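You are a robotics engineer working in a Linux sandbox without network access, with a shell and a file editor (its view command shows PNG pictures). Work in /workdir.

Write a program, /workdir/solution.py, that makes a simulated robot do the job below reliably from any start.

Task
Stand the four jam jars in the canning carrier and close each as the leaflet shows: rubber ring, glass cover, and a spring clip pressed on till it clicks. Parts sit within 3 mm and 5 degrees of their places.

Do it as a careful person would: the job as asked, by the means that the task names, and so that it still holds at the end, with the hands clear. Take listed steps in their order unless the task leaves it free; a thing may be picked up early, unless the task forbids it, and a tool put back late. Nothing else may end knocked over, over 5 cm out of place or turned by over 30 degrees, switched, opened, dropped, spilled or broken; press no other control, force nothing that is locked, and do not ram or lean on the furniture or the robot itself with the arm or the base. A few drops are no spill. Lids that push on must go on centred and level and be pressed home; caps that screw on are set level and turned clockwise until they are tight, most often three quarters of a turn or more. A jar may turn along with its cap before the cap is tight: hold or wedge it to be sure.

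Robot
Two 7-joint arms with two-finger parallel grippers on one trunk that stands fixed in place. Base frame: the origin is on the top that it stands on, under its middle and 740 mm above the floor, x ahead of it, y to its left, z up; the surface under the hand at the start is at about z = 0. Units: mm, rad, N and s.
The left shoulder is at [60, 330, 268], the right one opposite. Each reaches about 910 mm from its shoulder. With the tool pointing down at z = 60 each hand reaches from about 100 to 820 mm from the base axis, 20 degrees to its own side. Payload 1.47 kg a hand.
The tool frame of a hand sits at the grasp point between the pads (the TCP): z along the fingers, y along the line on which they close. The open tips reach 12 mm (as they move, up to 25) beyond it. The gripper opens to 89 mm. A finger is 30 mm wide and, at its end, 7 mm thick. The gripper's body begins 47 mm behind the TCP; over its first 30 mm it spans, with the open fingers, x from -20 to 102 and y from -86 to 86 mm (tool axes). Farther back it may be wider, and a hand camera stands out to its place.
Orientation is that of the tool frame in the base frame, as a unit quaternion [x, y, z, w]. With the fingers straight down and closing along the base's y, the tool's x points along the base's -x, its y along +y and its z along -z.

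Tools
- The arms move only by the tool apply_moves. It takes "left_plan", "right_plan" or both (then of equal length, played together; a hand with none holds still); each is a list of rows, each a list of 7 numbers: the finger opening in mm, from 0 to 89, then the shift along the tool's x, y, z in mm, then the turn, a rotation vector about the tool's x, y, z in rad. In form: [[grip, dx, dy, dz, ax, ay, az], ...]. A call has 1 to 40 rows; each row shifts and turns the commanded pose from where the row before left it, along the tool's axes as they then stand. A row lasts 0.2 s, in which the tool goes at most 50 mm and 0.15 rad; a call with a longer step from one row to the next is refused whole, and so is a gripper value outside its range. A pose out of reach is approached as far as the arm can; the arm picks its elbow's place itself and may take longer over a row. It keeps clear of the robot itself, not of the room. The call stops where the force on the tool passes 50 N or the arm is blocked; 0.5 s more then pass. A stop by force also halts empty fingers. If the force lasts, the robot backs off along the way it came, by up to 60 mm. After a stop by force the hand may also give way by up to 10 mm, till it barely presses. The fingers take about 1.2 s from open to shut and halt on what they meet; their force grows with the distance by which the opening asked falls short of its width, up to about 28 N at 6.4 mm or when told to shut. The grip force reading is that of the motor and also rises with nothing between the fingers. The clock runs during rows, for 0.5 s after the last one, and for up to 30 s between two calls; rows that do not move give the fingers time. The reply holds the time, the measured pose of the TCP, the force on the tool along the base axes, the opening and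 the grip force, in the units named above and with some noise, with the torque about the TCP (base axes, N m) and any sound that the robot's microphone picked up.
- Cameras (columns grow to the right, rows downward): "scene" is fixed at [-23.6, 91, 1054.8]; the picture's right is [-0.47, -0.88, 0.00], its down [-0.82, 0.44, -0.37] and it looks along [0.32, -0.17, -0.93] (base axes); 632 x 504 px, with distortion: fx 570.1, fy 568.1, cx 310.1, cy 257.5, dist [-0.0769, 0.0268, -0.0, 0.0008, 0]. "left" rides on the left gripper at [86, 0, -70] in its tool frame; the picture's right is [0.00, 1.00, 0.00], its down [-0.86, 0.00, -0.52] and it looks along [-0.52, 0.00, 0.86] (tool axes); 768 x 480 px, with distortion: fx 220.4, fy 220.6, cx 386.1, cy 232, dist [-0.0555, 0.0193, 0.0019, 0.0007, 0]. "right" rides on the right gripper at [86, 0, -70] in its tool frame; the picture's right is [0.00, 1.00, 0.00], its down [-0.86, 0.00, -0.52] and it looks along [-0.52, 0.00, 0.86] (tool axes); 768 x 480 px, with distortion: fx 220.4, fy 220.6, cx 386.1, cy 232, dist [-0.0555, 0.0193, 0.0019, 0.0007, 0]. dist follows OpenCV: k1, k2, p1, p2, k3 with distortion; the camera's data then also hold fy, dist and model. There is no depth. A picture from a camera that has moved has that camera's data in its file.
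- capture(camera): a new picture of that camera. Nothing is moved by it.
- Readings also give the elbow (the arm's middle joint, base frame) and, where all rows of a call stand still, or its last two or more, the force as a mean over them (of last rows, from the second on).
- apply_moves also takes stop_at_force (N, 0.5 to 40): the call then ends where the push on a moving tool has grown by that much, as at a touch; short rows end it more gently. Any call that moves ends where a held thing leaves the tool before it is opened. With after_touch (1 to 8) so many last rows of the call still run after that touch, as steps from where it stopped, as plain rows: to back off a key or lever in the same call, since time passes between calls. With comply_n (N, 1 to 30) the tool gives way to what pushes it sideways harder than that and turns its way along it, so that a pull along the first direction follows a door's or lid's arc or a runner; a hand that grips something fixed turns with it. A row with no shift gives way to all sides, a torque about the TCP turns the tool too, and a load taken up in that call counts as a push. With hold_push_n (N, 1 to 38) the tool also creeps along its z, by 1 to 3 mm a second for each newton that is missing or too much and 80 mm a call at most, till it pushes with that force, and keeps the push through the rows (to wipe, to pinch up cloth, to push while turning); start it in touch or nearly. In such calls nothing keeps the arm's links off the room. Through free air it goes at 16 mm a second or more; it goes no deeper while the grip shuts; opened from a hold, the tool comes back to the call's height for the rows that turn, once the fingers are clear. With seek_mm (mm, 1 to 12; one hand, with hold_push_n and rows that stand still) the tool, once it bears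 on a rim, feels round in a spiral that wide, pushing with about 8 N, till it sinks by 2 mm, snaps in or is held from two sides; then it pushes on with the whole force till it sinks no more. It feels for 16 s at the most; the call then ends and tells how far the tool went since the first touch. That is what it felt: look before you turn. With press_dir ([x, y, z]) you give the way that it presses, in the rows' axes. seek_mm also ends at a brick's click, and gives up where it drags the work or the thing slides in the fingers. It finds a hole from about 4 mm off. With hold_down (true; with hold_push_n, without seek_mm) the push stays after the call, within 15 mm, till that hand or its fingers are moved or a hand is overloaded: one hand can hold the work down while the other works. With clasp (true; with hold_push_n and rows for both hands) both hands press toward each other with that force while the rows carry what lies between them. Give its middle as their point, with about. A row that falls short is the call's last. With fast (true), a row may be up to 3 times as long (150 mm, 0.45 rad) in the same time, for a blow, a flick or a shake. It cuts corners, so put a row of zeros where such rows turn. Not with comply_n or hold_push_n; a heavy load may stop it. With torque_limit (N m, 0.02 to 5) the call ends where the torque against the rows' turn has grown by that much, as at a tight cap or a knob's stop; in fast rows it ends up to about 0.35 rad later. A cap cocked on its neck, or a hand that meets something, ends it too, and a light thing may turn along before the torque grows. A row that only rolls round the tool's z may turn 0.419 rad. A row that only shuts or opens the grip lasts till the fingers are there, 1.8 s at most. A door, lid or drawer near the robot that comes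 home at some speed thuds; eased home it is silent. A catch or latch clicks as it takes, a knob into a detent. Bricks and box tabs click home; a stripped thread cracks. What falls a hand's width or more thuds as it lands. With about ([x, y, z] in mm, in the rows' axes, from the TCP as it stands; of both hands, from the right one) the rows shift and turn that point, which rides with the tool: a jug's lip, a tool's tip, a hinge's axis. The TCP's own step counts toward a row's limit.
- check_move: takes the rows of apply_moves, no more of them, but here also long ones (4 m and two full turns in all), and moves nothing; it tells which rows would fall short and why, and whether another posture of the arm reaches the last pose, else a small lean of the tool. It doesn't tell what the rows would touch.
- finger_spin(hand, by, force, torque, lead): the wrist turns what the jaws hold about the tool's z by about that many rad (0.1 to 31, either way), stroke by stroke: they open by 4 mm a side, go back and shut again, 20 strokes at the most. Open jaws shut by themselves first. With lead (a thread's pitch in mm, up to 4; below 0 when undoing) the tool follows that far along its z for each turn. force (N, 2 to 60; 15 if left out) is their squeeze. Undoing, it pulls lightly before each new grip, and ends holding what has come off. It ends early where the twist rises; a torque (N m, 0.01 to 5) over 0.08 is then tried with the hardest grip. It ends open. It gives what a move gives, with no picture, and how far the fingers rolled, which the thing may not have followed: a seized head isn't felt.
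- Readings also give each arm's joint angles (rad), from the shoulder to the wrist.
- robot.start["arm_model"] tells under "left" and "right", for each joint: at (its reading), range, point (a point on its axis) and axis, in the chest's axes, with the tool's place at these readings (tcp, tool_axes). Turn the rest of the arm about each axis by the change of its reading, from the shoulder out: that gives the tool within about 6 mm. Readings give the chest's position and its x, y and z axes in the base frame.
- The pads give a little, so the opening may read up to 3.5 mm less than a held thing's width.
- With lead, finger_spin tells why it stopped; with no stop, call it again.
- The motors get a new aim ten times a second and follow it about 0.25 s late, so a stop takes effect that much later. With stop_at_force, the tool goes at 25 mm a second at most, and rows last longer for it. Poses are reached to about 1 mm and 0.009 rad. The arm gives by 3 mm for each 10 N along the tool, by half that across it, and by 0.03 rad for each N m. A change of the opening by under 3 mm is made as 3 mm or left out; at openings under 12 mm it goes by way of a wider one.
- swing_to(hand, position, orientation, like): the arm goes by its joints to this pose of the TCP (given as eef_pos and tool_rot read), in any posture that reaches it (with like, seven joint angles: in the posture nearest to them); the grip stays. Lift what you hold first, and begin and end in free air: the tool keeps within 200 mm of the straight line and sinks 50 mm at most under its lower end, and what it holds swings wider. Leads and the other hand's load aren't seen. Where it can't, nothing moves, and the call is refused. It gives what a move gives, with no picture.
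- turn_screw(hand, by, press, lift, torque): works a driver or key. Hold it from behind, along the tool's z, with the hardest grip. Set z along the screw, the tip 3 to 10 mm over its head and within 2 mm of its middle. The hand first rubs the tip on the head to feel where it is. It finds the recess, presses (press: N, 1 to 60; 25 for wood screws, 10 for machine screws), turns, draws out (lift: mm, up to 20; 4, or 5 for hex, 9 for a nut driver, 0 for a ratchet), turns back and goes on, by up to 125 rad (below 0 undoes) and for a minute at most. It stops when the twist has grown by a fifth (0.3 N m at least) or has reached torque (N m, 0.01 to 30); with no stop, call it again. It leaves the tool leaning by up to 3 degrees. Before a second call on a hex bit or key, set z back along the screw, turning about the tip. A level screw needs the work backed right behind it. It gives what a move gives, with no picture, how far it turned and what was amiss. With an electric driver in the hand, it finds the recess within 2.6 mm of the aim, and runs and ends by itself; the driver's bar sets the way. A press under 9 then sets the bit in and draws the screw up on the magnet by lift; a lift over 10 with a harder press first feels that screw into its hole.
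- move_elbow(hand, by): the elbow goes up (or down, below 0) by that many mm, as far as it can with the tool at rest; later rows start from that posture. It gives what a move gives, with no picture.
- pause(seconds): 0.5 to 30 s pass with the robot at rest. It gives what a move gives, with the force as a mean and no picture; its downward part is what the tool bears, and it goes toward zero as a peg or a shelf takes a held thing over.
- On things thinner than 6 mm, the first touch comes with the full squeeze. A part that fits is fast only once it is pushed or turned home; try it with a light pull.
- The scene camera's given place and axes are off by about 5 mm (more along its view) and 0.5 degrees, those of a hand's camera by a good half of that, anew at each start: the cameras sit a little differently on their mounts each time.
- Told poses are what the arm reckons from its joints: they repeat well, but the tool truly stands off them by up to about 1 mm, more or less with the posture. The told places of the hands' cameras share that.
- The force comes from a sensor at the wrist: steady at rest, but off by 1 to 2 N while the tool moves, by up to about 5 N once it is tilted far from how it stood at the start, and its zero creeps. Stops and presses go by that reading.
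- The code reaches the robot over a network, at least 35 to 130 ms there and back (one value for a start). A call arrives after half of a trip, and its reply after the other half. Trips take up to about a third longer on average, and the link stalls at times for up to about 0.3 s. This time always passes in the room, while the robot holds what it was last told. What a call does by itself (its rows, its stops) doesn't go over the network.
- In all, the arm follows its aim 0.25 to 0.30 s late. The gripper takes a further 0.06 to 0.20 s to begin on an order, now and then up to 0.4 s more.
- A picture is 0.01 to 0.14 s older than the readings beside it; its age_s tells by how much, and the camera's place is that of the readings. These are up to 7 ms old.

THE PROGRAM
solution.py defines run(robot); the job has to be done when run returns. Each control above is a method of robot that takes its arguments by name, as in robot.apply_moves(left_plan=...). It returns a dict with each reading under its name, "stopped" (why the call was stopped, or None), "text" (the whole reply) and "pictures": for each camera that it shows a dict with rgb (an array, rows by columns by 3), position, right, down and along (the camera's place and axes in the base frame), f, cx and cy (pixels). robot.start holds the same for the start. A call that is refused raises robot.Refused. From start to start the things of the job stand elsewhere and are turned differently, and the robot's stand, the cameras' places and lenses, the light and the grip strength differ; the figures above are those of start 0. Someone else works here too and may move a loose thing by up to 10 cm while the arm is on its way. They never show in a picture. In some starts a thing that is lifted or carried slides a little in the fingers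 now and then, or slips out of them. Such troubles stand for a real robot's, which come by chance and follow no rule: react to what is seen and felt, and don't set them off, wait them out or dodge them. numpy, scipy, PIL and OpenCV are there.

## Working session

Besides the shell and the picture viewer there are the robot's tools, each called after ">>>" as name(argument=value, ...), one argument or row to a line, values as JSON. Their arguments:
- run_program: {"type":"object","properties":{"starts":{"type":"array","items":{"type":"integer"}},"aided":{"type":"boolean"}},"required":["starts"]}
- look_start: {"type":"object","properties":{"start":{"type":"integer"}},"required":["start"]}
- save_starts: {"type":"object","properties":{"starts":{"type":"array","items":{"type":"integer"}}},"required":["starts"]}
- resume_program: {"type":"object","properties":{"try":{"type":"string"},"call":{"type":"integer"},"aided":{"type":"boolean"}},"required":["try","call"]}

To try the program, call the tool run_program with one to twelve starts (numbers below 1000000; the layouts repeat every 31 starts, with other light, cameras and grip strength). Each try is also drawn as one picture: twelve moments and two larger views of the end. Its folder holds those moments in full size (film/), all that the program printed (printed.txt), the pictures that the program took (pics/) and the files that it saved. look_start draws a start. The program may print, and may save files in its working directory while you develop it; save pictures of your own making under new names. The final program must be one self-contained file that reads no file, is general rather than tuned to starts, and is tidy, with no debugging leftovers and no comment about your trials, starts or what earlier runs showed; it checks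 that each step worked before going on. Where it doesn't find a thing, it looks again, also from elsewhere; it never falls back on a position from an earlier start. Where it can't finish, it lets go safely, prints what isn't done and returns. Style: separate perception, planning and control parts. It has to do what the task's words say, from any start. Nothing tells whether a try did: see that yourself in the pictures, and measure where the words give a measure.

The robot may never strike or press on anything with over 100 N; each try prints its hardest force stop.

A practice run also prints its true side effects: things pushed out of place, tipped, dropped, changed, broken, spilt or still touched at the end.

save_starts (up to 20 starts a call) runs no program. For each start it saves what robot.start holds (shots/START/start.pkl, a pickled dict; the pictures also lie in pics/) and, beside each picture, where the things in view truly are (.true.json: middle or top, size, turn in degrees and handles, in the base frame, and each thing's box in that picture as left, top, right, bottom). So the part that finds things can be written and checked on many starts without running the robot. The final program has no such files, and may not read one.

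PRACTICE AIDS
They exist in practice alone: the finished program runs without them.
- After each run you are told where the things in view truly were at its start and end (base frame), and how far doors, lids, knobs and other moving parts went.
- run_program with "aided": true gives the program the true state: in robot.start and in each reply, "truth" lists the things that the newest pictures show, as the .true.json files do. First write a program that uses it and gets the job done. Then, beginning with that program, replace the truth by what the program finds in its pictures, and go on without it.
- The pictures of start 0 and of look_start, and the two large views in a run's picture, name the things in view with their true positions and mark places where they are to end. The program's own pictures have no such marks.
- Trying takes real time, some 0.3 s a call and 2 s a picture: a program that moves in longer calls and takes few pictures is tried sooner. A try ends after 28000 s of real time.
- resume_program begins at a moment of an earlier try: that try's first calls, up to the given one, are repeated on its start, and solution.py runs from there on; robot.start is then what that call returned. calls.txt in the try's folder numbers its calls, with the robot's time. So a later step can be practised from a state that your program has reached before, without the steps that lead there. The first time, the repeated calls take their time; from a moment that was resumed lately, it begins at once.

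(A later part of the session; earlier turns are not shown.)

```bash
cd /workdir; cat src/d3_outline.py src/d4_room.py
```

```text
# ---- measuring a part from near by: its outline is moved until it lies on the picture's edges

ORANGE, LIGHT_ORANGE, GREEN, GREY = (1, -1, 0), (1.3, -0.9, 0), (-1, 1, 0), (-0.6, 0, 1)
BRIGHT, DARK, ANY_COLOUR = (0.3, 0.4, 0.3), (-0.3, -0.4, -0.3), (0, 0, 0)


def edge(points, normals, colour, drop=0.0, line=False):
    """Rows of an outline: point, outward normal, colour of the inside, drop and inset.

    Where a wall faces the camera, its edge is seen at its foot, which lies lower by drop.
    A line has the colour on itself instead of on one side.
    """
    normals = np.broadcast_to(normals, np.shape(points))
    return np.c_[points, normals, np.tile([*colour, drop, not line], (len(points), 1))]


def round_edge(radius, z, colour, drop=0.0, sense=1):
    return edge(circle(radius, z), sense * circle(1, 0), colour, drop)


def straight_edges(corners, colour, spacing=1.5, up=(0, 0, 1), **more):
    """Edges along the corners, with the part on their left as seen from above."""
    points, directions = along(corners, spacing)
    return edge(points, np.cross(directions, up), colour, **more)


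def ring_outline(inner_colour, inner_drop):
    outer = round_edge(27.3, 3, ORANGE, drop=3)
    tab = straight_edges([(-27.5, 4.75, 3), (-35.5, 4.75, 3), (-35.5, -4.75, 3), (-27.5, -4.75, 3)], ORANGE, drop=3)
    return np.vstack([outer[outer[:, 0] > -26.6], round_edge(21.2, 3, inner_colour, inner_drop, sense=-1), tab, tab])


def lying_clip_outline():
    corners = carry(CLIP_LAID @ shift(7), CLIP_PROFILE)
    return np.vstack([straight_edges(way, GREY, line=True) for way in (corners, corners[::-1])])


def clip_outline(pose):
    shoulder = [(7, 13, 27.3), (7, 29.5, 27.3), (-7, 29.5, 27.3), (-7, 13, 27.3)]
    foot = [(7, 30.5, 0), (-7, 30.5, 0)]
    leg, _ = along([(7, 29.2, 6), (7, 29.2, 26)])
    half = np.vstack([straight_edges(shoulder, ANY_COLOUR), straight_edges(foot, ANY_COLOUR),
                      straight_edges([(7, -8, 36.6), (7, 8, 36.6)], ANY_COLOUR),
                      edge(leg, (0, 1, 0), ANY_COLOUR), edge(leg * [-1, 1, 1], (0, 1, 0), ANY_COLOUR)])
    return np.vstack([edge(carry(side, half[:, :3]), half[:, 3:6] @ side[:3, :3].T, ANY_COLOUR)
                      for side in (pose, pose @ spin(180))])


def carrier_outline():
    holes = [edge(hole + circle(2.2, 0, 4), circle(1, 0, 4), DARK) for hole in HOLES]
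    rims = [edge(circle(POCKET_RADIUS, POCKET_RIM) + (x, y, 0), sense * circle(1, 0), BRIGHT, line=True)
            for x, y in POCKETS for sense in (1, -1)]
    return np.vstack(holes + rims + [round_edge(97.5, 5.8, GREY, drop=5.8)])


JAR_TOP = np.vstack([round_edge(18, 74.7, ANY_COLOUR, drop=4.7, sense=-1), round_edge(20.6, 74.3, ANY_COLOUR, drop=5.5),
                     round_edge(27, 68.2, ANY_COLOUR, drop=2)])
OUTLINES = {
    CARRIER: carrier_outline(),
    JAR: np.vstack([JAR_TOP, round_edge(27, 68.2, ANY_COLOUR, drop=65.5)]),
    RING: ring_outline(ORANGE, 3),
    COVER: np.vstack([round_edge(27.5, 11.1, GREEN), round_edge(27.5, 11.1, GREEN, drop=11)]),
    LYING_CLIP: lying_clip_outline(),
    CLIP: clip_outline(np.eye(4)),
    UPTURNED_CLIP: clip_outline(shift(z=0.6) @ CLIP_UPTURNED),
}
OUTLINES[UPTURNED_COVER] = OUTLINES[COVER]
# In the carrier, a pocket hides the foot of a jar, the jar's dark neck stands in the ring, and the ring shows through the cover.
SEATED_OUTLINES = {**OUTLINES, JAR: JAR_TOP, RING: ring_outline(LIGHT_ORANGE, -2.5),
                   COVER: round_edge(26.5, 12.8, (-0.6, 1.2, -0.3))}


def nudges(steps):
    """Small poses from rows of three shifts and three turns."""
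    poses = np.tile(np.eye(4), (len(steps), 1, 1))
    poses[:, :3, :3] = Rotation.from_rotvec(steps[:, 3:], degrees=True).as_matrix()
    poses[:, :3, 3] = steps[:, :3]
    return poses


def lattice(counts):
    return np.stack(np.meshgrid(*(np.arange(-count, count + 1) for count in counts)), -1).reshape(-1, len(counts))


class Gauge:
    """Tells how well an outline near a pose lies on the edges of a view, seen at a given width."""

    def __init__(self, view, outline, pose, width):
        eye = carry(inv(pose), view.pose[None, :3, 3])[0]
        points, normals = outline[:, :3].copy(), outline[:, 3:6]
        points[:, 2] -= outline[:, 9] * (((eye - points) * normals).sum(1) > 0)
        inner, outer = points - width * outline[:, 10:] * normals, points + width * (2 - outline[:, 10:]) * normals
        seen = view.sees(carry(pose, inner)) & view.sees(carry(pose, outer))
        self.view, self.share_seen, self.is_line = view, seen.mean(), outline[seen, 10] == 0
        self.inner, self.outer, self.colours = inner[seen], outer[seen], outline[seen, 6:9].astype(np.float32)
        self.image = blur(view.log, max(0.6, 0.5 * width * view.camera.focus[0] / np.linalg.norm(eye)))

    def contrasts(self, poses, colour_blind=False):
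        inner, outer = (lookup(self.image, self.view.project(carry(poses, spots))) for spots in (self.inner, self.outer))
        step = inner - outer
        coloured = self.colours.any(1) & (self.is_line | (not colour_blind))
        contrast = np.where(coloured, (step * self.colours).sum(-1), 0.6 * np.linalg.norm(step, axis=-1))
        return contrast / (np.abs(contrast) + 0.3)


def fit(views, outline, guess, leeway):
    """The pose near the guess that suits the views best, and how well it does, from 0 to 1.

    The leeway is given for the three shifts and the three turns, in the axes of the guess.
    """
    leeway = np.array(leeway, float)
    scale = np.repeat([1, np.degrees(1 / np.hypot(*outline[:, :2].T).mean())], 3)

    def judge_near(step, width, colour_blind=False):
        gauges = [Gauge(view, outline, guess @ nudges(step[None])[0], width) for view in views]
        gauges = [gauge for gauge in gauges if gauge.share_seen > 0.15]

        def judge(steps):
            contrasts = [gauge.contrasts(guess @ nudges(steps), colour_blind) for gauge in gauges]
            strain = ((steps / np.maximum(leeway, 1e-6)) ** 2).sum(1)
            return (np.hstack(contrasts).mean(1) if gauges else 0) - 0.02 * strain
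        return judge

    def climb(step, judge, strides):
        for stride in strides:
            for _ in range(8):
                steps = np.clip(step + lattice((leeway > 0).astype(int)) * stride * scale, -leeway, leeway)
                scores = judge(steps)
                if scores.max() <= scores[len(steps) // 2]:
                    break
                step = steps[scores.argmax()]
        return step, scores.max()

    def summit(step):
        step, _ = climb(step, judge_near(step, 1.6), [0.8])
        return climb(step, judge_near(step, 0.9), [0.5, 0.25])

    starts = [np.zeros(6)]
    if leeway[:3].max() > 3:
        steps = np.clip(lattice(np.ceil(leeway / scale / 2.5).astype(int)) * 2.5 * scale, -leeway, leeway)
        scores = judge_near(starts[0], 2.5)(steps)
        for _ in range(2):
            starts.append(steps[scores.argmax()])
            scores[np.abs((steps - starts[-1]) / scale).max(1) < 3] = -1
    step, score = max(map(summit, starts), key=lambda found: found[1])
    # Colours tell which edge is meant; where exactly it lies is told better by its whole contrast.
    step, _ = climb(step, judge_near(step, 0.6, colour_blind=True), [0.1])
    return guess @ nudges(step[None])[0], float(score)



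# ---- the room: what the arms have to keep away from besides the parts

class Fence:
    """Until the room has been seen, the arms keep to about the width that they take up at rest."""

    def __init__(self, resting_balls):
        y, radius = resting_balls[:, 1], resting_balls[:, 3]
        self.left, self.right = max(492, (y + radius).max() + 40), min(-492, (y - radius).min() - 40)

    def gaps(self, balls):
        return np.minimum(self.left - balls[..., 1], balls[..., 1] - self.right) - balls[..., 3]


class Backdrop:
    """The leaflet that leans at the back of the bench, and the wall behind it."""
    LEAN, HALF_WIDTH, TOP, WALL = np.radians(28.5), 210, 265, 262

    def __init__(self, foot):
        self.foot = foot  # the middle of the leaflet's lower edge, with x toward the wall

    def gaps(self, balls):
        x, y, z = np.moveaxis(carry(inv(self.foot), balls[..., :3]), -1, 0)
        before = z * np.sin(self.LEAN) - x * np.cos(self.LEAN)
        leaflet = np.max([before, np.abs(y) - self.HALF_WIDTH, z - self.TOP], 0)
        return np.minimum(leaflet, self.WALL - x) - balls[..., 3]


def keypoints(view):
    """The camera's place, and the ray and the description of each striking spot in the view."""
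    image = np.clip(128 + 150 * (view.brightness - blur(view.brightness, 12)), 0, 255).astype(np.uint8)
    open_view = cv2.resize((view.free_depth > 5000).astype(np.uint8), image.shape[::-1])
    spots, looks = cv2.SIFT_create(1200, contrastThreshold=0.03).detectAndCompute(image, open_view)
    rays = view.camera.rays(np.array([spot.pt for spot in spots])) @ view.pose[:3, :3].T
    return view.pose[:3, 3], rays, looks / np.linalg.norm(looks, axis=1, keepdims=True)


def stereo_points(views):
    """Points in space at which two views show the same spot."""
    points = []
    for (eye, rays, looks), (eye_2, rays_2, looks_2) in itertools.combinations(map(keypoints, views), 2):
        unlike = 1 - looks @ looks_2.T
        partner, least = unlike.argmin(1), np.sort(unlike, 1)[:, :2]
        sure = (least[:, 0] < 0.8 * least[:, 1]) & (unlike.argmin(0)[partner] == np.arange(len(partner)))
        rays, rays_2, base = rays[sure], rays_2[partner[sure]], eye_2 - eye
        across = np.cross(rays, rays_2)
        sine = np.linalg.norm(across, axis=1) + 1e-6
        depth = (np.cross(base, rays_2) * across).sum(1) / sine ** 2
        meet = (sine > 0.14) & (depth > 100) & (depth < 1000) & (np.abs(across @ base) < 10 * sine)
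        points.append((eye + depth[:, None] * rays)[meet])
    return np.vstack(points)


def find_backdrop(views):
    """Finds the leaflet as the leaning plane that holds the most points; None if there is none."""
    points = stereo_points(views)
    points = points[(points[:, 2] > 25) & (points[:, 2] < Backdrop.TOP)]
    best = np.zeros((0, 3)), 0
    for turn in range(-180, 180):
        local = carry(spin(-turn), points)
        local[:, 0] -= local[:, 2] * np.tan(Backdrop.LEAN)
        crowd = ndimage.gaussian_filter1d(np.histogram(local[:, 0], np.arange(0, 1200))[0].astype(float), 6)
        on_plane = local[np.abs(local[:, 0] - crowd.argmax()) < 8]
        if len(on_plane) > len(best[0]):
            best = on_plane, turn
    on_plane, turn = best
    if len(on_plane) < 40:
        return None
    foot = spin(turn) @ shift(np.median(on_plane[:, 0]), np.percentile(on_plane[:, 1], [3, 97]).mean())
    upward, half = np.array([np.sin(Backdrop.LEAN), 0, np.cos(Backdrop.LEAN)]), np.array([0, Backdrop.HALF_WIDTH, 0])
    border = straight_edges([half + 200 * upward, half, -half, 200 * upward - half], ANY_COLOUR, 10,
                            np.cross(upward, (0, 1, 0)))
    return Backdrop(fit(views, border, foot, (24, 60, 0, 0, 0, 4))[0])
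```

```bash
cd /workdir; cat src/d5_things.py src/d6_strays.py
```

```text
# ---- putting the two together: things, found and measured

BENCH = (-110, -920), (920, 920)  # the corners of what the arms can reach
LEAST_FIT = {CARRIER: 0.08, JAR: 0.27, RING: 0.3, COVER: 0.16, UPTURNED_COVER: 0.16,
             CLIP: 0.25, LYING_CLIP: 0.11, UPTURNED_CLIP: 0.25}
CLEAR_FIT = {"jar": 0.3, "ring": 0.35, "cover": 0.18, "clip": 0.31}  # when seen from several sides
# What tells a part in its place from what lies under it: spots on it, a colour, a percentile and its least value.
SIGNS = {
    JAR: (np.vstack([circle(6, 70, 8), circle(13, 70, 16)]), (1, -2, 1), 75, 0.33),
    RING: (circle(24.3, 2, 24), ORANGE, 50, 0.3),
    COVER: (np.vstack([circle(6, 12, 8), circle(13, 12, 16)]), GREEN, 75, 0.18),
    CLIP: (np.array([(x, y, 27.3 if abs(y) > 9 else 37) for x in (-3, 0, 3) for y in (-18, -15, -3, 0, 3, 15, 18)]),
           (1, -2, 1), 25, 0.03),
}


def outline_at(kind, pose):
    return (SEATED_OUTLINES if pose[2, 3] > kind.seat - 1 > 0 else OUTLINES)[kind]


def measure(views, kind, guess, reach=12, turn=20):
    """The pose of a part that stands near the guess, or None."""
    pose, score = fit(views, outline_at(kind, guess), guess, (reach, reach, 0, 0, 0, turn * (kind.turns != ANY_TURN)))
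    return pose if score > LEAST_FIT[kind] else None


def fit_astray(views, kind, guess):
    """The pose and fit of a part that may also lie on something or lean; only a clearly better fit is a sign of that."""
    outline, turn = outline_at(kind, guess), 20 * (kind.turns != ANY_TURN)
    best, best_score = fit(views, outline, guess, (15, 15, 0, 0, 0, turn))
    raised, _ = fit(views, outline, shift(z=3) @ best, (10, 10, 14, 0, 0, turn / 2))
    for tip in (0, 18):
        pose, score = fit(views, outline, raised, (3, 3, 3, tip, tip, turn / 4))
        if score > 1.15 * best_score and pose[2, 3] > -1.5:
            best, best_score = pose, score
    return best, best_score


def identify(views, part):
    """The kind and the pose of what lies about where a part was seen, whichever way up it is; or None."""
    guesses = [(part.kind, part.pose)]
    if part.stack is None:
        chart = Chart(views, part.middle - 70, part.middle + 70)
        guesses += [(kind, turn_to_tab(views, pose) if kind is RING else pose) for kind, base, mark in MARKS
                    if kind.name == part.kind.name for pose, _ in chart.find(mark, 1, base)]
    kind, pose, score = max(((kind, *fit_astray(views, kind, guess)) for kind, guess in guesses), key=lambda fit: fit[2])
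    return (kind, pose) if score > CLEAR_FIT[kind.name] else None


def nearest_views(views, pose, count=3):
    seeing = [view for view in views if view.sees(pose[None, :3, 3] + (0, 0, 10))[0]]
    return sorted(seeing, key=lambda view: np.linalg.norm(view.pose[:3, 3] - pose[:3, 3]))[:count]


def turn_to_tab(views, pose):
    """The pose of a ring, spun so that its tab points to -x."""
    turns = np.arange(0, 360, 3)
    tab = np.array([(x, y, 2) for x in (-30, -32, -34) for y in (-3, 0, 3)], float)
    spots = carry(np.array([pose @ spin(turn) for turn in turns]), tab)
    redness = sum((lookup(view.log, view.project(spots)) @ np.float32(RING_MARK.colour)).mean(1) for view in views)
    return pose @ spin(turns[np.argmax(redness)])


def measure_tab(views, ring):
    """The pose of a ring under its cover, where little but its tab is left to go by."""
    return fit(views, SEATED_OUTLINES[RING], ring, (2, 2, 0, 0, 0, 12))[0]


def find_parts(chart, name, is_plausible, remoteness):
    """Yields what looks like loose parts of one name, the likeliest first, and whether each is beyond doubt."""
    found = [(contrast / mark.least, Thing(kind, pose), mark) for kind, base, mark in MARKS if kind.name == name
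             for pose, contrast in chart.find(mark, 20, base)]
    doubtful = []
    for contrast, part, mark in sorted(found, key=lambda item: -item[0]):
        views = nearest_views(chart.views, part.pose)
        if views and is_plausible(part):
            guess = turn_to_tab(views, part.pose) if part.kind is RING else part.pose
            turn = 20 * (part.kind.turns != ANY_TURN)
            part.pose, score = fit(views, OUTLINES[part.kind], guess, (12, 12, 0, 0, 0, turn))
            if score > mark.sure:
                yield part, True
            else:
                doubtful.append((contrast * min(1.5, score / LEAST_FIT[part.kind]) / (400 + remoteness(part)), part))
    yield from ((part, False) for _, part in sorted(doubtful, key=lambda item: -item[0]) if is_plausible(part))


def find_in_place(views, place):
    """The pose of a part that is at a place in the carrier or near it, or None."""
    guess = turn_to_tab(views, place.pose) if place.kind is RING else place.pose
    pose = measure(views, place.kind, guess)
    if pose is None:
        return None
    spots, colour, percentile, least = SIGNS[place.kind]
    spots = carry(pose, spots)
    colours = [lookup(view.log, view.project(spots))[view.sees(spots)] - view.camera.bench_colour for view in views]
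    return pose if np.percentile(np.vstack(colours + [np.zeros(3)]) @ colour, percentile) > least else None


def is_upturned(view, cover):
    """Whether a cover on the bench shows its recess, whose far wall looks browner than its rim and its floor."""
    x, y, _ = carry(inv(cover), view.pose[None, :3, 3])[0]
    facing = cover @ spin(np.degrees(np.arctan2(y, x)))

    def blueness(radius, z):
        return lookup(view.log, view.project(carry(facing, circle(radius, z)[28:45]))) @ np.float32([-1, 0, 1])

    wall = np.min([blueness(21.3, z) for z in (9, 10, 11)], 0)
    return np.median(np.minimum(blueness(22.5, 12), blueness(12, 8)) - wall) > 0.055


def spot_carrier(views):
    """Where the carrier roughly stands, or None."""
    found = Chart(views, *BENCH).find(CARRIER_MARK, 1)
    return found[0][0] if found else None


def locate_carrier(views, guess):
    """The pose of the carrier within a finger's width of the guess, however it is turned, or None."""
    options = [fit(views, OUTLINES[CARRIER], holes @ spin(turn), (2, 2, 0, 0, 0, 2))
               for holes in (search_carrier(view, guess, 22, range(-30, 30)) for view in views) for turn in (0, 60, -60)]
    pose, score = max(options, key=lambda option: option[1], default=(None, 0))
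    return pose if score > LEAST_FIT[CARRIER] else None


def measure_in_hand(view, kind, guess):
    """The pose of a held part, or None. Only a clearly better fit is taken as a sign that it slid or tipped."""
    closing = np.abs(view.tool[:3, 1] @ guess[:3, :3]) > 0.7
    best, best_score = fit([view], OUTLINES[kind], guess, (2, 2, 2, 0, 0, 0))
    for slide, tip in ((10, 0), (7, 15)):
        pose, score = fit([view], OUTLINES[kind], guess, np.r_[np.where(closing, 2, slide), tip * closing])
        if score > 1.2 * best_score:
            best, best_score = pose, score
    return best if best_score > LEAST_FIT[kind] else None


# ---- finding a part that has fallen among other things and may lie any way round

WIRES = {
    RING: np.vstack([circle(27.3, 1.5, 30), circle(21.2, 1.5, 24)]),
    COVER: np.vstack([circle(27.5, 0.5, 30), circle(27.5, 11.5, 30)]),
    CLIP: np.vstack([along(CLIP_PROFILE, 4)[0] + (x, 0, 0) for x in (-7, 7)]
                    + [CLIP_PROFILE[[0, 3, 4, 5, 7, 8, 9, 12]] + (x, 0, 0) for x in (-3, 3)]),
}
HUES = {RING: (1.25, -0.62, -0.62), COVER: (-6, 12, -6)}  # scaled so that the part exceeds the bench by 1 or more


def edge_image(view, kind, known):
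    """How much each pixel speaks for an edge of the part on its ray, or against it; known parts count for nothing."""
    if kind in HUES:
        likeness = np.clip(2 * blur((view.log - view.camera.bench_colour) @ np.float32(HUES[kind]), 0.7) - 0.5, 0, 1)
        likeness = blur(cv2.morphologyEx(likeness, cv2.MORPH_CLOSE, np.ones((3, 3))), 1.2)
        image = np.interp(likeness, (0, 0.5, 1), (-0.6, 1, 0.3)).astype(np.float32)
    else:
        without_holes = cv2.morphologyEx(blur(view.brightness, 0.7), cv2.MORPH_CLOSE, cv2.getStructuringElement(cv2.MORPH_ELLIPSE, (7, 7)))
        slope = np.hypot(*np.gradient(without_holes))
        edges = blur(slope / (slope + 0.03), 1)
        image = 2 * (edges - blur(edges, 6))
    return np.where(view.covered_by(known), np.minimum(image, 0), image)


class EdgeCloud:
    """For the open space round a spot, how much the views agree that there is an edge."""
    STEP = 2.0

    def __init__(self, views, images, spot, gaps):
        self.low = np.r_[spot - 140, -10]
        self.grid = self.low + self.STEP * np.stack(np.indices((141, 141, 76), np.float32), -1)
        total, count = np.zeros((2, *self.grid.shape[:3]), np.float32)
        for view, image in zip(views, images):
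            seen = view.sees(self.grid)
            total += seen * lookup(image, view.project(self.grid))
            count += seen
        room = np.array([gaps(balls_at(layer.reshape(-1, 3), 0)[:, None]) for layer in self.grid])
        room = np.minimum(room.reshape(count.shape), self.grid[..., 2] + 1)
        self.evidence = np.minimum(total / (count + 1), np.interp(room, (-6, -1, 1), (-1, 0, 1))).astype(np.float32)

    def search(self, wire):
        """The pose in which the wire lies best on the edges, and how well it does."""
        dice = np.random.default_rng(0)

        def judge(poses, evidence):
            cells = np.moveaxis((carry(poses, wire) - self.low) / self.STEP, -1, 0)
            return ndimage.map_coordinates(evidence, cells, order=1, cval=-0.3).mean(-1)

        coarse = ndimage.gaussian_filter(ndimage.maximum_filter(self.evidence, 3), 0.8)
        anchors = self.grid.reshape(-1, 3)[dice.choice(np.argsort(self.evidence, None)[-6000:], 150000)]
        poses = np.tile(np.eye(4), (len(anchors), 1, 1))
        poses[:, :3, :3] = Rotation.from_quat(dice.normal(size=(len(anchors), 4))).as_matrix()
        poses[:, :3, 3] = anchors - (poses[:, :3, :3] @ dice.choice(wire, len(anchors))[..., None])[..., 0]
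        for keep, stride, evidence in ((1500, 3, coarse), (300, 1.5, coarse), (100, 1, self.evidence), (10, 0.4, self.evidence)):
            poses = poses[np.argsort(judge(poses, evidence))[-keep:]]
            for _ in range(8):
                steps = stride * dice.normal(size=(keep * 12, 6)) * [1, 1, 1, 2, 2, 2] * (np.arange(keep * 12) % 12 > 0)[:, None]
                tries = poses[:, None] @ nudges(steps).reshape(keep, 12, 4, 4)
                scores = judge(tries, evidence)
                poses = tries[np.arange(keep), scores.argmax(1)]
        return poses[scores.max(1).argmax()], scores.max()


def find_stray(views, kind, world):
    """A part that lies in or by the carrier and is not among the known ones, or None."""
    known = np.vstack([NO_BALLS] + [placed_balls(part.pose, part.kind.bulk) for part in world.things()
                                    if part.kind.name == kind.name])
    cloud = EdgeCloud(views, [edge_image(view, kind, known) for view in views], world.carrier.middle, world.gaps)
    pose, score = cloud.search(WIRES[kind])
    return Thing(kind, pose) if score > 0.165 else None
```

```bash
cd /workdir; cat src/e_planning.py
```

```text
# ======================================================================================
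# Planning
# ======================================================================================

TRANSIT_MARGIN = 15


class World:
    """What is known to stand on the bench, and how far a ball is from it."""

    def __init__(self):
        self.room = None
        self.carrier = None
        self.rack = []
        self.loose = []
        self.stacks = [[] for _ in POCKETS]
        self.on_bench = []  # spots that are known to lie on the bench
        self.tab_turn = 90

    def missing(self, kind):
        """How many places in the carrier still lack a part of this kind."""
        return sum(len(stack) <= STEPS.index(kind) for stack in self.stacks)

    def unseen(self, kind):
        """How many parts of this kind are neither in the carrier nor known to lie on the bench."""
        return self.missing(kind) - sum(part.kind.name == kind.name for part in self.loose)

    def remoteness(self, spots):
        """How far spots lie outside the part of the bench on which things have been seen."""
        sides = ConvexHull(self.on_bench).equations
        return np.maximum(0, (spots @ sides[:, :2].T + sides[:, 2]).max(-1))

    def after(self, step):
        """The world as it will be when the steps up to this one are done, without the loose parts."""
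        later = copy.copy(self)
        later.loose, later.stacks = [], [[] for _ in POCKETS]
        for kind, stack in itertools.product(STEPS[:STEPS.index(step) + 1], later.stacks):
            stack.append(later.seat(stack, kind))
        return later

    def seat(self, stack, kind):
        """The place of a part: clips run from handle to handle, and all tabs point to one side of that."""
        pocket = self.carrier.pose @ shift(*POCKETS[[own is stack for own in self.stacks].index(True)])
        spot = (stack[-1].pose if stack else pocket)[:2, 3]
        if kind is not RING:  # a ring has to follow its jar; other parts do not let the play of those under them add up
            spot = (spot + pocket[:2, 3]) / 2
        return Thing(kind, shift(*spot, kind.seat) @ spin(heading(pocket) + self.tab_turn), stack=stack)

    def open_places(self, kind):
        return [self.seat(stack, kind) for stack in self.stacks if len(stack) == STEPS.index(kind)]

    def work_for(self, kind):
        """The parts of this kind that are to be moved next, and the places that they may go to."""
        parts = [part for part in self.loose if part.kind.name == kind.name]
        for part in parts:
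            if part.stack is not None:
                return [part], [self.seat(part.stack, kind)]
        seats = self.open_places(kind)
        # A ring whose tab points at the next jar goes on before that jar's own ring is in the fingers' way.
        inward = [seat for seat in seats if apart(seat.pose @ shift(-42), self.carrier.pose) < 60]
        return parts, inward if kind is RING and inward else seats

    def load(self):
        """Balls that wrap what stands in the carrier."""
        return np.vstack([NO_BALLS] + [placed_balls(part.pose, part.kind.bulk) for part in sum(self.stacks, [])])

    def move_carrier(self, pose):
        for part in sum(self.stacks, []):
            part.pose = pose @ inv(self.carrier.pose) @ part.pose
        self.carrier.pose = pose

    def things(self):
        return [self.carrier] * (self.carrier is not None) + self.rack + self.loose + sum(self.stacks, [])

    def posts(self, without=()):
        posts = [np.zeros((0, 4))]
        for thing in self.things():
            if thing not in without:
                own = np.array(thing.kind.posts, float)
                placed = carry(thing.pose, own[:, [0, 1, 3]])
                posts.append(np.c_[placed[:, :2], own[:, 2], placed[:, 2]])
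        return np.vstack(posts)

    def gaps(self, balls, without=()):
        """For each set of balls, its least distance from the things and the room."""
        gaps = np.full(balls.shape[:2], np.inf) if self.room is None else self.room.gaps(balls) - 5
        low = balls[..., 2] - balls[..., 3] < 150
        posts, near = self.posts(without), balls[low]
        if len(posts) and len(near):
            beside = np.hypot(near[:, :1] - posts[:, 0], near[:, 1:2] - posts[:, 1]) - posts[:, 2]
            above = near[:, 2:3] - posts[:, 3]
            distance = np.where((beside > 0) & (above > 0), np.hypot(beside, above), np.maximum(beside, above))
            gaps[low] = np.minimum(gaps[low], distance.min(1) - near[:, 3])
        return gaps.min(1)


def load_balls(kind, hold):
    """The balls of a held part, if any, in the tool's frame."""
    return NO_BALLS if kind is None else placed_balls(inv(hold), kind.bulk)


@dataclass
class Visit:
    """The hand stops over a thing or a place and goes straight down to it."""
    target: Thing
    pose: np.ndarray  # the part's pose, turned as the hand needs it
    hover: np.ndarray
    posture: np.ndarray
    cost: float


@dataclass
class Move:
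    hand: str
    grip: Grip
    pick: Visit
    place: Visit
    cost: float


def cheapest(options):
    return min((option for option in options if option is not None), key=lambda option: option.cost, default=None)


def shortest_path(nodes, is_free):
    """The numbers of the nodes on the shortest way from the first to the second, or None."""
    queue, done = [(0.0, 0.0, [0])], set()
    while queue:
        _, length, path = heapq.heappop(queue)
        if path[-1] in done or (len(path) > 1 and not is_free(*path[-2:])):
            continue
        if path[-1] == 1:
            return path
        done.add(path[-1])
        lengths = length + 0.3 + np.linalg.norm(nodes - nodes[path[-1]], axis=1)
        for node in set(range(len(nodes))) - done:
            heapq.heappush(queue, (lengths[node] + np.linalg.norm(nodes[node] - nodes[1]), lengths[node], path + [node]))
    return None


class Planner:
    """Chooses hands, grips and ways. One arm works at a time while the other is parked."""

    def __init__(self, start, world):
        self.world = world
        self.chains = {hand: Chain(start, hand) for hand in HANDS}
        self.keep_out = np.vstack([chain.keep_out() for chain in self.chains.values()])
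        self.shunned = []
        self.working = None
        self.parking, self.resting = {}, {}
        for hand, chain in self.chains.items():
            # Turned inward, a parked arm takes its shoulder's motor out of the other hand's way.
            inward = -55 * np.sign(chain.shoulder[1])
            pose = shift(*chain.shoulder[:2], 590) @ spin(inward) @ shift(220) @ spin(-inward) @ DOWNWARD
            self.parking[hand] = pose, chain.solve(pose[None])[0][0]
            self.rest(hand, np.array(start[f"{hand}_joint angles"]))
            world.on_bench.append(chain.shoulder[:2])
        world.room = Fence(np.vstack(list(self.resting.values())))

    def rest(self, hand, posture):
        """Notes how an arm stands while the other one works."""
        chain = self.chains[hand]
        tool, points, axes = chain.forward(posture[None])
        self.resting[hand] = np.vstack([chain.link_balls(points, axes)[0], chain.column_balls(),
                                        placed_balls(tool[0], hand_balls(80))])

    def robot_balls(self, hand, posture, tool, opening):
        """The balls of the whole robot while this hand works."""
        chain = self.chains[hand]
        return np.vstack([chain.link_balls(*chain.forward(posture[None])[1:])[0], chain.column_balls(),
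                          placed_balls(tool, hand_balls(opening)), self.resting[other(hand)], POLE])

    def leeway(self, hand, postures, opening):
        """For each posture, how much nearer to the columns the arm would let itself come; it reckons with a slim hand."""
        chain = self.chains[hand]
        tool, points, axes = chain.forward(postures)
        return np.minimum(ball_gaps(placed_balls(tool, hand_balls(opening) * [1, 1, 1, 0.6]), self.keep_out),
                          ball_gaps(chain.link_balls(points, axes)[:, 7:], chain.column_balls()) - 17)

    def gaps(self, hand, postures, opening, load=NO_BALLS, without=(), on_bench=False):
        """For each posture, the least distance of arm, hand and load from anything else."""
        chain, balls = self.chains[hand], np.vstack([hand_balls(opening), load])
        tool, points, axes = chain.forward(postures)
        own, links = placed_balls(tool, balls), chain.link_balls(points, axes)
        body = np.concatenate([own, links], 1)
        over_bench = own[..., 2] - own[..., 3] + np.where(on_bench & (balls[:, 3] < 10), TRANSIT_MARGIN, 0)
        return np.min([self.world.gaps(body, without), over_bench.min(1), self.leeway(hand, postures, opening),
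                       ball_gaps(body, np.vstack([POLE, self.resting[other(hand)]])) - 5,
                       ball_gaps(own, chain.column_balls()), ball_gaps(own, links[:, :4])], 0)

    def shun(self, hand, pose):
        """Rules out a pose that has not worked out, and those near it."""
        self.shunned.append((hand, pose))

    def effort(self, hand, poses, postures, gaps, opening):
        effort = (np.abs(postures) @ [0, 0, 1.5, 0, 0.5, 0, 0.3] + 4 * np.maximum(0, 1 - postures[:, 3])
                  + 3 * np.maximum(0, np.abs(postures[:, 6]) - 2.6)
                  + np.maximum(0, 25 - gaps) / 8 + np.maximum(0, 4 - gaps)
                  + np.maximum(0, 28 - self.leeway(hand, postures, opening)) / 3)
        for pose in (pose for shunning, pose in self.shunned if shunning == hand):
            unlike = np.abs(poses - pose)
            effort[(unlike[:, :3, :3].max((1, 2)) < 0.2) & (unlike[:, :3, 3].max(1) < 25)] = np.inf
        return effort

    def viewpoint(self, hand, poses, opening):
        """One of the poses that the hand can go to, the earlier the better, and its posture; or None."""
        postures, good = self.chains[hand].solve(poses)
        gaps = self.gaps(hand, postures, opening)
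        effort = np.where(good & (gaps > TRANSIT_MARGIN), self.effort(hand, poses, postures, gaps, opening), np.inf)
        best = (effort + np.arange(len(poses))).argmin()
        return (poses[best], postures[best]) if np.isfinite(effort[best]) else None

    def vantages(self, hand, spot, height, turn):
        """Poses for a look at a spot from near by; the turn counts from the way that the arm points."""
        shoulder = self.chains[hand].shoulder[:2]
        distance, bearing = np.linalg.norm(spot - shoulder), np.degrees(np.arctan2(*(spot - shoulder)[::-1]))
        return np.array([shift(*shoulder, height) @ spin(bearing) @ shift(out) @ spin(turn + more) @ shift(-45) @ DOWNWARD
                         for more in (0, -0.3 * turn) for out in
                         np.clip(distance, 330, 640) - np.sign(distance - 400) * np.array([0, 50, 100, 150])])

    def hand_for(self, spot):
        """The hand that can best have a look at a spot."""
        return min(HANDS, key=lambda hand: abs(np.linalg.norm(spot - self.chains[hand].shoulder[:2]) - 430)
                   + 100 * (hand != self.working))

    def is_free(self, part):
        """Whether a loose part could really stand where one seems to be."""
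        ball = np.array([[[*part.middle, part.pose[2, 3] + 8, 1]]])
        body = np.vstack([POLE] + [chain.column_balls() for chain in self.chains.values()])
        reach = min(np.linalg.norm(part.middle - chain.shoulder[:2]) for chain in self.chains.values())
        return reach < 860 and self.world.gaps(ball)[0] > 3 and ball_gaps(ball, body)[0] > 20

    def visits(self, hand, targets, grip, hold):
        """For each target, the best way for this hand to get there with this grip, or None."""
        visits = [None] * len(targets)
        for index, target in enumerate(targets):
            kind, chain = target.kind, self.chains[hand]
            poses = np.array([target.pose @ spin(turn) for turn in kind.turns])
            contacts = poses @ hold
            hovers = shift(z=kind.hover) @ contacts
            wrists = contacts[:, :3, 3] - WRIST_BEHIND * contacts[:, :3, 2]
            near = ((np.linalg.norm(wrists - chain.shoulder, axis=1) < 730)
                    & (carry(contacts, grip.corners)[..., 2].min(1) > -0.5))
            if not near.any():
                continue
            low, good = chain.solve(contacts)
            good &= near
            if not good.any():
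                continue
            poses, hovers, low = poses[good], hovers[good], low[good]
            high, good = chain.solve(hovers, low)
            without = [target] + [part for part in self.world.things() if part.stack is not None
                                  and apart(part.pose, target.pose) < 20]
            low_gaps = np.min([self.gaps(hand, postures, opening, without=without, on_bench=True) for postures, opening
                               in ((low, grip.width), (low, grip.opening), ((low + high) / 2, grip.opening))], 0)
            high_gaps = self.gaps(hand, high, grip.opening, load_balls(kind, hold), without)
            good &= (low_gaps > -grip.overlap) & (high_gaps > 3) & (np.abs(high - low).max(1) < 1.2)
            effort = np.where(good, self.effort(hand, hovers, high, np.minimum(low_gaps, high_gaps), grip.opening), np.inf)
            best = effort.argmin()
            if np.isfinite(effort[best]):
                visits[index] = Visit(target, poses[best], hovers[best], high[best], effort[best] + target.cost)
        return visits

    def moves(self, things, places, righting=False):
        """For each thing, the best move that takes it to one of the places, or None."""
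        best = [None] * len(things)
        if not things or not places:
            return best
        for grip in (RIGHTING_GRIPS if righting else GRIPS)[things[0].kind]:
            for hand in HANDS if grip.final or places[0].stack is None else ():
                wanted = [index for index, move in enumerate(best) if move is None or move.cost > grip.cost + 2]
                picks = self.visits(hand, [things[index] for index in wanted], grip, grip.hold)
                if not any(picks):
                    continue
                place = cheapest(self.visits(hand, places, grip, grip.let_go @ grip.hold))
                for index, pick in zip(wanted, picks):
                    if pick and place:
                        cost = grip.cost + pick.cost + place.cost + (hand != self.working)
                        best[index] = cheapest([best[index], Move(hand, grip, pick, place, cost)])
        return best

    def free_spots(self, count=12):
        """Bare places on the bench, spread over the part that the arms reach best."""
        spots = np.array([(x, y) for x in range(160, 680, 15) for y in range(-660, 661, 15)], float)
        balls = np.c_[spots, np.zeros((len(spots), 2))][:, None]
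        room = np.minimum(self.world.gaps(balls), 100 - 3 * self.world.remoteness(spots))
        reach = [np.abs(np.hypot(*(spots - chain.shoulder[:2]).T) - 450) for chain in self.chains.values()]
        merit = np.where(room > 55, room - 0.25 * np.min(reach, 0) - 0.05 * np.max(reach, 0), -np.inf)
        chosen = []
        while len(chosen) < count and np.isfinite(merit.max()):
            chosen.append(spots[merit.argmax()])
            merit[np.hypot(*(spots - chosen[-1]).T) < 90] = -np.inf
        return chosen

    def bench_places(self, kind):
        turns = (0,) if kind.turns == ANY_TURN else range(0, 360 // len(kind.turns), 30)
        return [Thing(kind, shift(*spot) @ spin(turn)) for spot in self.free_spots() for turn in turns]

    def stopovers(self, kind, places, righting=False):
        """Places on the bench from which a part could be taken on to one of the given places."""
        stops = self.bench_places(kind)
        onward = self.moves(stops, places, righting)
        return [replace(stop, cost=move.cost) for stop, move in zip(stops, onward) if move]

    def way_back(self, move):
        """Where to put down the part of a move that cannot be finished: where it was, unless that was in the carrier."""
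        part = move.pick.target
        places = [] if part.stack is None else self.bench_places(part.kind)
        return cheapest(self.visits(move.hand, places, move.grip, move.grip.hold)) or replace(move.pick, pose=part.pose)

    def next_move(self, things, places):
        """The next move that brings one of the things to one of the places, or nearer to it."""
        def those(kind):
            return [thing for thing in things if thing.kind is kind]

        kind, righting = places[0].kind, False
        move = cheapest(self.moves(those(kind), places))
        while things and not move:
            places = self.stopovers(kind, places, righting)
            move = (cheapest(self.moves(those(kind), places))
                    or cheapest(self.moves(those(RIGHTED_FROM.get(kind)), places, righting=True)))
            things = [thing for thing in things if thing.kind is not kind]
            kind, righting = RIGHTED_FROM.get(kind), True
        return move

    def early_move(self):
        """A move that takes a part out into the open before the filled carrier stands in the hands' way; or None."""
        for step, part in itertools.product(STEPS[1:], self.world.loose):
            if part.kind.name == step.name:
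                later = copy.copy(self)
                later.world = self.world.after(step)
                if not any(later.visits(hand, [part], grip, grip.hold)[0] for grip in GRIPS[part.kind] for hand in HANDS):
                    move = cheapest(self.moves([part], self.bench_places(part.kind)))
                    if move:
                        return move
        return None

    def pinches(self, part):
        """The grips on a part that lies any way round in which the fingers touch nothing else, the best first."""
        ways, costs = map(np.array, zip(*[
            (pitch(turn) @ roll(lean) @ spin(twist) @ shift(across, 0, depth),
             abs(across) / 6 + (10 - depth) / 2 + (abs(lean) + abs(twist)) / 6)
            for turn, across, depth in itertools.product(range(0, 360, 15), (0, -10, 10), (6, 10))
            for lean, twist in itertools.product((0, -9, 9), repeat=2)]))
        found = []
        for width, frame in ((width, frame) for width, frames in PINCHES[part.kind].items() for frame in frames):
            opening, holds = max(width + 10, 16), frame @ ways @ shift(z=-tip_reach(width))
            x, y, z = np.moveaxis(carry(inv(holds), WIRES[part.kind]), -1, 0)
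            back = tip_reach(width) + 2 - z
            in_the_way = ((np.abs(x) < FINGER_HALF_WIDTH + 2) & (back > 0)
                          & (np.abs(y) > width / 2 + 4) & (np.abs(y) < opening / 2 + 9 + 0.4 * back))
            options = np.flatnonzero(((part.pose @ holds)[:, 2, 2] < -0.5) & ~in_the_way.any(1))
            room = np.full(len(options), np.inf)
            for retreat in (0, 36, 12, 24):
                balls = placed_balls(part.pose @ holds[options] @ shift(z=-retreat), hand_balls(opening))
                room = np.min([room, self.world.gaps(balls, [part]) + 2, (balls[..., 2] - balls[..., 3]).min(1)], 0)
                options, room = options[room > 0], room[room > 0]
            lean = 1 + (part.pose @ holds[options])[:, 2, 2]
            found += [Grip(holds[option] @ spin(side), width, opening, cost, overlap=3) for side in (0, 180) for option, cost
                      in zip(options, costs[options] + np.maximum(0, 8 - room) + 6 * lean + 2 * (width < 6))]
        return sorted(found, key=lambda grip: grip.cost)

    def rescue(self, part):
        """A move that takes a part that lies any way round to the open bench, to be let go at a slant; or None."""
        lifted = replace(part, kind=replace(part.kind, turns=(0,), hover=max(50, 140 - part.pose[2, 3])))
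        places, flat = self.bench_places(part.kind), 0 if part.kind is CLIP else 2  # the axis that is to end upright
        slants = [shift(z=55) @ DOWNWARD @ tip(angle) for tip in (roll, pitch) for angle in (-35, 0, 35)]
        for grip in self.pinches(part)[:150]:
            slants.sort(key=lambda tool: -abs((tool @ inv(grip.hold))[2, flat]))
            for hand in sorted(HANDS, key=lambda hand: hand != self.working):
                pick = self.visits(hand, [lifted], grip, grip.hold)[0]
                for slant in slants if pick else ():
                    place = cheapest(self.visits(hand, places, grip, slant))
                    if place:
                        return Move(hand, grip, pick, place, grip.cost)
        return None

    def choose_tab_turn(self):
        """Either side of the carrier will do for the tabs; takes the one that the hands reach best."""
        def effort(turn):
            self.world.tab_turn = turn
            seats = [self.world.seat(stack, RING) for stack in self.world.stacks]
            moves = [cheapest(self.moves(rings, [seat])) for seat in seats]
            visits = [cheapest(self.visits(hand, [seat], grip, grip.hold)[0] for hand in HANDS for grip in GRIPS[RING]
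                               if grip.final)
                      for seat in seats]
            return sum(move.cost if move else 25 + visit.cost if visit else 200 for move, visit in zip(moves, visits))

        rings = [thing for thing in self.world.loose if thing.kind is RING]
        self.world.tab_turn = min((90, 270), key=effort)

    def vias(self, hand, start, goal, upright):
        """Two lots of postures that a way may lead through: over its ends, and scattered along it."""
        chain = self.chains[hand]
        ends = chain.forward(np.array([start, goal]))[0]
        outward = ends[:, :2, 3] - chain.shoulder[:2]
        inward = outward * (380 / np.linalg.norm(outward, axis=1, keepdims=True) - 1)
        over = [(shift(*(share * way), rise) @ pose, posture) for pose, posture, way in zip(ends, (start, goal), inward)
                for share in (0, 0.5, 1) for rise in (0, 35, 80, 150, 250) if share or rise]
        yield chain.solve(*map(np.array, zip(*over)))
        seeds, dice = np.linspace(start, goal, 60), np.random.default_rng(0)
        poses = chain.forward(seeds)[0]
        poses[:, :2, 3] += dice.normal(0, 70, (len(seeds), 2))
        poses[:, 2, 3] = ends[:, 2, 3].min() + dice.uniform(0, 220, len(seeds))
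        if upright is not None:
            poses[:, :3, :3] = Rotation.from_rotvec(np.cross(poses[:, :3, :3] @ upright, (0, 0, 1))).as_matrix() @ poses[:, :3, :3]
        yield chain.solve(poses, seeds)

    def route(self, hand, start, goal, opening, kind=None, hold=None):
        """Postures from the start to the goal between which the arm can swing freely, or None. A jar stays upright."""
        chain, nodes = self.chains[hand], np.array([start, goal])
        gaps = functools.partial(self.gaps, hand, opening=opening, load=load_balls(kind, hold))
        upright = hold[2, :3] if kind is JAR else None
        ends, end_gaps = chain.forward(nodes)[0], gaps(nodes)

        @functools.cache
        def is_free(first, second):
            a, b = nodes[first], nodes[second]
            postures = np.linspace(a, b, int(np.max(np.abs(b - a) / [.04, .04, .05, .05, .06, .06, .15])) + 3)
            tool = chain.forward(postures)[0]
            from_ends = np.linalg.norm(tool[:, None, :3, 3] - ends[:, :3, 3], axis=2)
            needed = np.minimum(TRANSIT_MARGIN, (end_gaps - 1 + 0.1 * from_ends).min(1))
            return ((upright is None or (tool[:, 2, :3] @ upright > 0.93).all())
                    and all((gaps(postures[part]) >= needed[part]).all() for part in (slice(2, None, 6), slice(None))))

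        for postures, good in self.vias(hand, start, goal, upright):
            nodes = np.vstack([nodes, postures[good & (gaps(postures) > TRANSIT_MARGIN)]])
            path = shortest_path(nodes * [1, 1, 1, 1, 0.5, 0.5, 0.3], is_free)
            if path:
                return nodes[path]
        return None

    def can_carry(self, move):
        """Whether there is a way from the one end of a move to the other; if not, both are shunned."""
        pick, place, grip = move.pick, move.place, move.grip
        if self.route(move.hand, pick.posture, place.posture, grip.width, pick.target.kind, grip.hold) is not None:
            return True
        self.shun(move.hand, pick.hover)
        self.shun(move.hand, place.hover)
        return False
```

```bash
cd /workdir; cat src/f_control.py
```

```text
# ======================================================================================
# Control
# ======================================================================================

# Along the tool's x and y. Looking down at a slant, the camera tends to see a place a little too far along x.
NUDGES = [(x - 0.5, y) for x, y in ((0, 0), (-1.2, 0), (1.4, 0), (-0.5, 1.2), (-0.5, -1.2), (0.7, 1.2), (0.7, -1.2),
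                                    (-2.6, 0), (2.8, 0))]
SIDEWAYS_GIVE = 0.15  # of the arm, in mm for each N


class Trouble(Exception):
    """A step did not go as planned; it may be tried again after a fresh look."""


class Replan(Trouble):
    """A move cannot be made as planned, but nothing on the bench has gone astray."""


class Arm:
    """The motions and readings of one arm."""

    def __init__(self, robot, hand, planner):
        self.robot, self.hand, self.planner, self.chain = robot, hand, planner, planner.chains[hand]
        self.reading = robot.start
        self.aim, self.opening = self.pose, min(self.width, 88.0)  # what arm and fingers were last told
        self.station = self.pose  # where the last swing was to go
        self.kind = self.hold = self.span = None  # what the hand holds, how, and how wide that is
        self.nudges = {}  # for each kind of part, the nudge that took the last one home
        self.clicked = False  # whether a click has been heard since the part was taken
        self.camera = HandCamera(robot.start["pictures"][hand], self.pose)

    def _read(self, name):
        return np.array(self.reading[f"{self.hand}_{name}"], float)

    @property
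    def pose(self):
        return rigid(self._read("eef_pos"), Rotation.from_quat(self._read("tool_rot")))

    @property
    def posture(self):
        return self._read("joint angles")

    @property
    def width(self):
        return float(self._read("grip_width"))

    @property
    def force(self):
        return self._read("contact_force")

    def _take(self, reading):
        """Takes in the reply to a move, and tells whether the move was stopped."""
        self.reading, stop = reading, reading["stopped"] or ""
        self.clicked |= any(sound in str(reading.get("heard")) for sound in ("snap", "click"))
        if stop:
            self.aim = self.pose
        if self.kind and ("left the tool" in stop or self.width < self.span - 6.5):
            name, self.kind, self.hold = self.kind.name, None, None
            raise Trouble(f"a {name} slipped out of the fingers")
        return bool(stop)

    def _play(self, rows, **options):
        return any(self._take(self.robot.apply_moves(**{f"{self.hand}_plan": rows[first:first + 40]}, **options))
                   for first in range(0, len(rows), 40))

    def glide(self, goal, step=25.0, touch=None):
        """Goes straight to the goal, or until the push grows by touch; tells whether it was stopped."""
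        way = inv(self.aim) @ goal
        turn = Rotation.from_matrix(way[:3, :3]).as_rotvec()
        count = int(max(np.linalg.norm(way[:3, 3]) / step, np.linalg.norm(turn) / 0.1)) + 1
        rows = [[self.opening, *Rotation.from_rotvec(-turn * row / count).apply(way[:3, 3] / count).tolist(),
                 *(turn / count).tolist()] for row in range(count)]
        self.aim = goal
        return self._play(rows, **({"stop_at_force": touch} if touch else {}))

    def feel_down(self, goal):
        """Goes down to the goal; tells whether it met something, as it has if it stops twice at the same height."""
        last = np.inf
        while self.glide(goal, 5, touch=4):
            if self.pose[2, 3] > last - 1:
                return True
            last = self.pose[2, 3]
        return False

    def descend(self, goal):
        """Goes down to a goal that should be in free air."""
        if self.feel_down(goal) and self.pose[2, 3] > goal[2, 3] + 2.5:
            raise Trouble("the hand met something on its way down")
        if np.linalg.norm(self.pose[:3, 3] - goal[:3, 3]) > 4.5:
            self.aim = self.pose
            self.planner.shun(self.hand, self.station)
            raise Replan("the arm fell short of its goal")

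    def set_down(self, goal, beyond):
        """Lowers a part bit by bit until it stands, or to a little beyond the goal; gives how far over the goal it is."""
        rest, load, height = self.force[2], 0, self.aim[2, 3] - goal[2, 3]
        while load < 2.5 and self.pose[2, 3] > goal[2, 3] - beyond and height > -beyond - 4:
            height -= 1.5 if load < 0.8 else 0.7
            if self.glide(shift(z=height) @ goal):
                raise Trouble("the hand met something on its way down")
            load = self.force[2] - rest
        return self.pose[2, 3] - goal[2, 3]

    def put_down_here(self):
        """As a last resort, lowers what is held on to whatever lies under it."""
        with contextlib.suppress(Trouble):
            if self.kind:
                self.feel_down(shift(z=-self.aim[2, 3]) @ self.aim)

    def feel_home(self, goal):
        """Puts the held part on its place, and tries a little to each side until it is home; tells whether it is."""
        kind = self.kind
        for x, y in sorted(NUDGES, key=lambda nudge: nudge != self.nudges.get(kind)):
            nudged = shift(*goal[:3, 0] * [x, x, 0] + goal[:3, 1] * [y, y, 0]) @ goal
            self.glide(shift(z=kind.rim + 3) @ nudged)
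            if self.set_down(nudged, beyond=0 if kind is RING else 3) < kind.home and (kind is not CLIP or self.press()):
                self.nudges[kind] = x, y
                return True
            self.glide(shift(z=kind.rim + 3) @ nudged)
        return False

    def press(self):
        """Pushes straight down, bit by bit, as hard as it may; then eases off, and tells whether a click was heard."""
        start, spot, rest = self.aim, self.pose[:2, 3], self.force - (0, 0, 2.5)
        depth, push, aside = 0, np.zeros(3), np.zeros(2)
        while not self.clicked and depth < 36 and push[2] < 46:
            step = 2 if push[2] < 40 else 0.7
            aside *= (depth + 2 + step) / (depth + 2)
            depth += step
            if self.glide(shift(*aside, -depth) @ start):
                break
            # Under load the arm bends away sideways, the more the harder it pushes; the aim makes up for that.
            push = self.force - rest
            aside += 0.8 * (spot - self.pose[:2, 3] + SIDEWAYS_GIVE * push[:2])
        self.glide(shift(z=self.pose[2, 3] - start[2, 3]) @ start, step=3)
        self.settle()
        return self.clicked

    def rise(self, height):
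        self.glide(shift(z=height) @ self.aim, step=15)

    def settle(self):
        self._play([[self.opening, 0, 0, 0, 0, 0, 0]] * 2)

    def fingers(self, opening):
        self.opening = float(opening)
        self.settle()

    def grasp(self, kind, grip, hold):
        """Shuts the fingers; tells whether they hold something as wide as the part."""
        self.fingers(max(0, grip.width - 12))
        if abs(self.width - grip.width) < 3.5:
            self.kind, self.hold, self.span, self.clicked = kind, hold, self.width, False
        return self.kind is not None

    def release(self, opening, rise):
        self.kind = self.hold = None
        self.fingers(opening)
        self.rise(rise)

    def _swing(self, pose, posture, splits=2):
        """One swing; one that the arm turns down is tried in halves."""
        try:
            reading = self.robot.swing_to(hand=self.hand, position=pose[:3, 3].tolist(), like=posture.tolist(),
                                          orientation=Rotation.from_matrix(pose[:3, :3]).as_quat().tolist())
        except self.robot.Refused as refusal:
            if not splits:
                raise Replan(f"the arm refused a swing ({refusal})") from refusal
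            halfway = (self.posture + posture) / 2
            self._swing(self.chain.forward(halfway[None])[0][0], halfway, splits - 1)
            self._swing(pose, posture, splits - 1)
        else:
            self.aim = pose
            if self._take(reading):
                raise Trouble("the arm was stopped in a swing")

    def travel(self, pose, posture):
        """Swings to a pose along a free way."""
        self.station = pose
        route = self.planner.route(self.hand, self.posture, posture, self.width, self.kind, self.hold)
        try:
            if route is None:
                raise Replan("there is no free way for the arm")
            stations = np.vstack([np.linspace(a, b, int(np.abs(b - a)[:4].max() / 1.1) + 2)[1:]
                                  for a, b in zip(route, route[1:])])
            for tool, station in zip([*self.chain.forward(stations)[0][:-1], pose], stations):
                self._swing(tool, station)
        except Trouble:
            self.planner.shun(self.hand, pose)
            raise
        self.settle()

    def look_from(self, poses):
        """The view from one of the poses, or None if the hand can get to none of them."""
        viewpoint = self.planner.viewpoint(self.hand, poses, self.width)
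        if viewpoint is None:
            return None
        try:
            self.travel(*viewpoint)
        except Trouble:
            return None
        return self.look()

    def look_around(self, spot, height, turns):
        """Views of a spot from near by."""
        views = (self.look_from(self.planner.vantages(self.hand, spot, height, turn)) for turn in turns)
        return [view for view in views if view]

    def look(self):
        picture = self.robot.capture(camera=self.hand)["pictures"][self.hand]
        return View(picture, self.camera, self.planner.robot_balls(self.hand, self.posture, self.pose, self.width))
```

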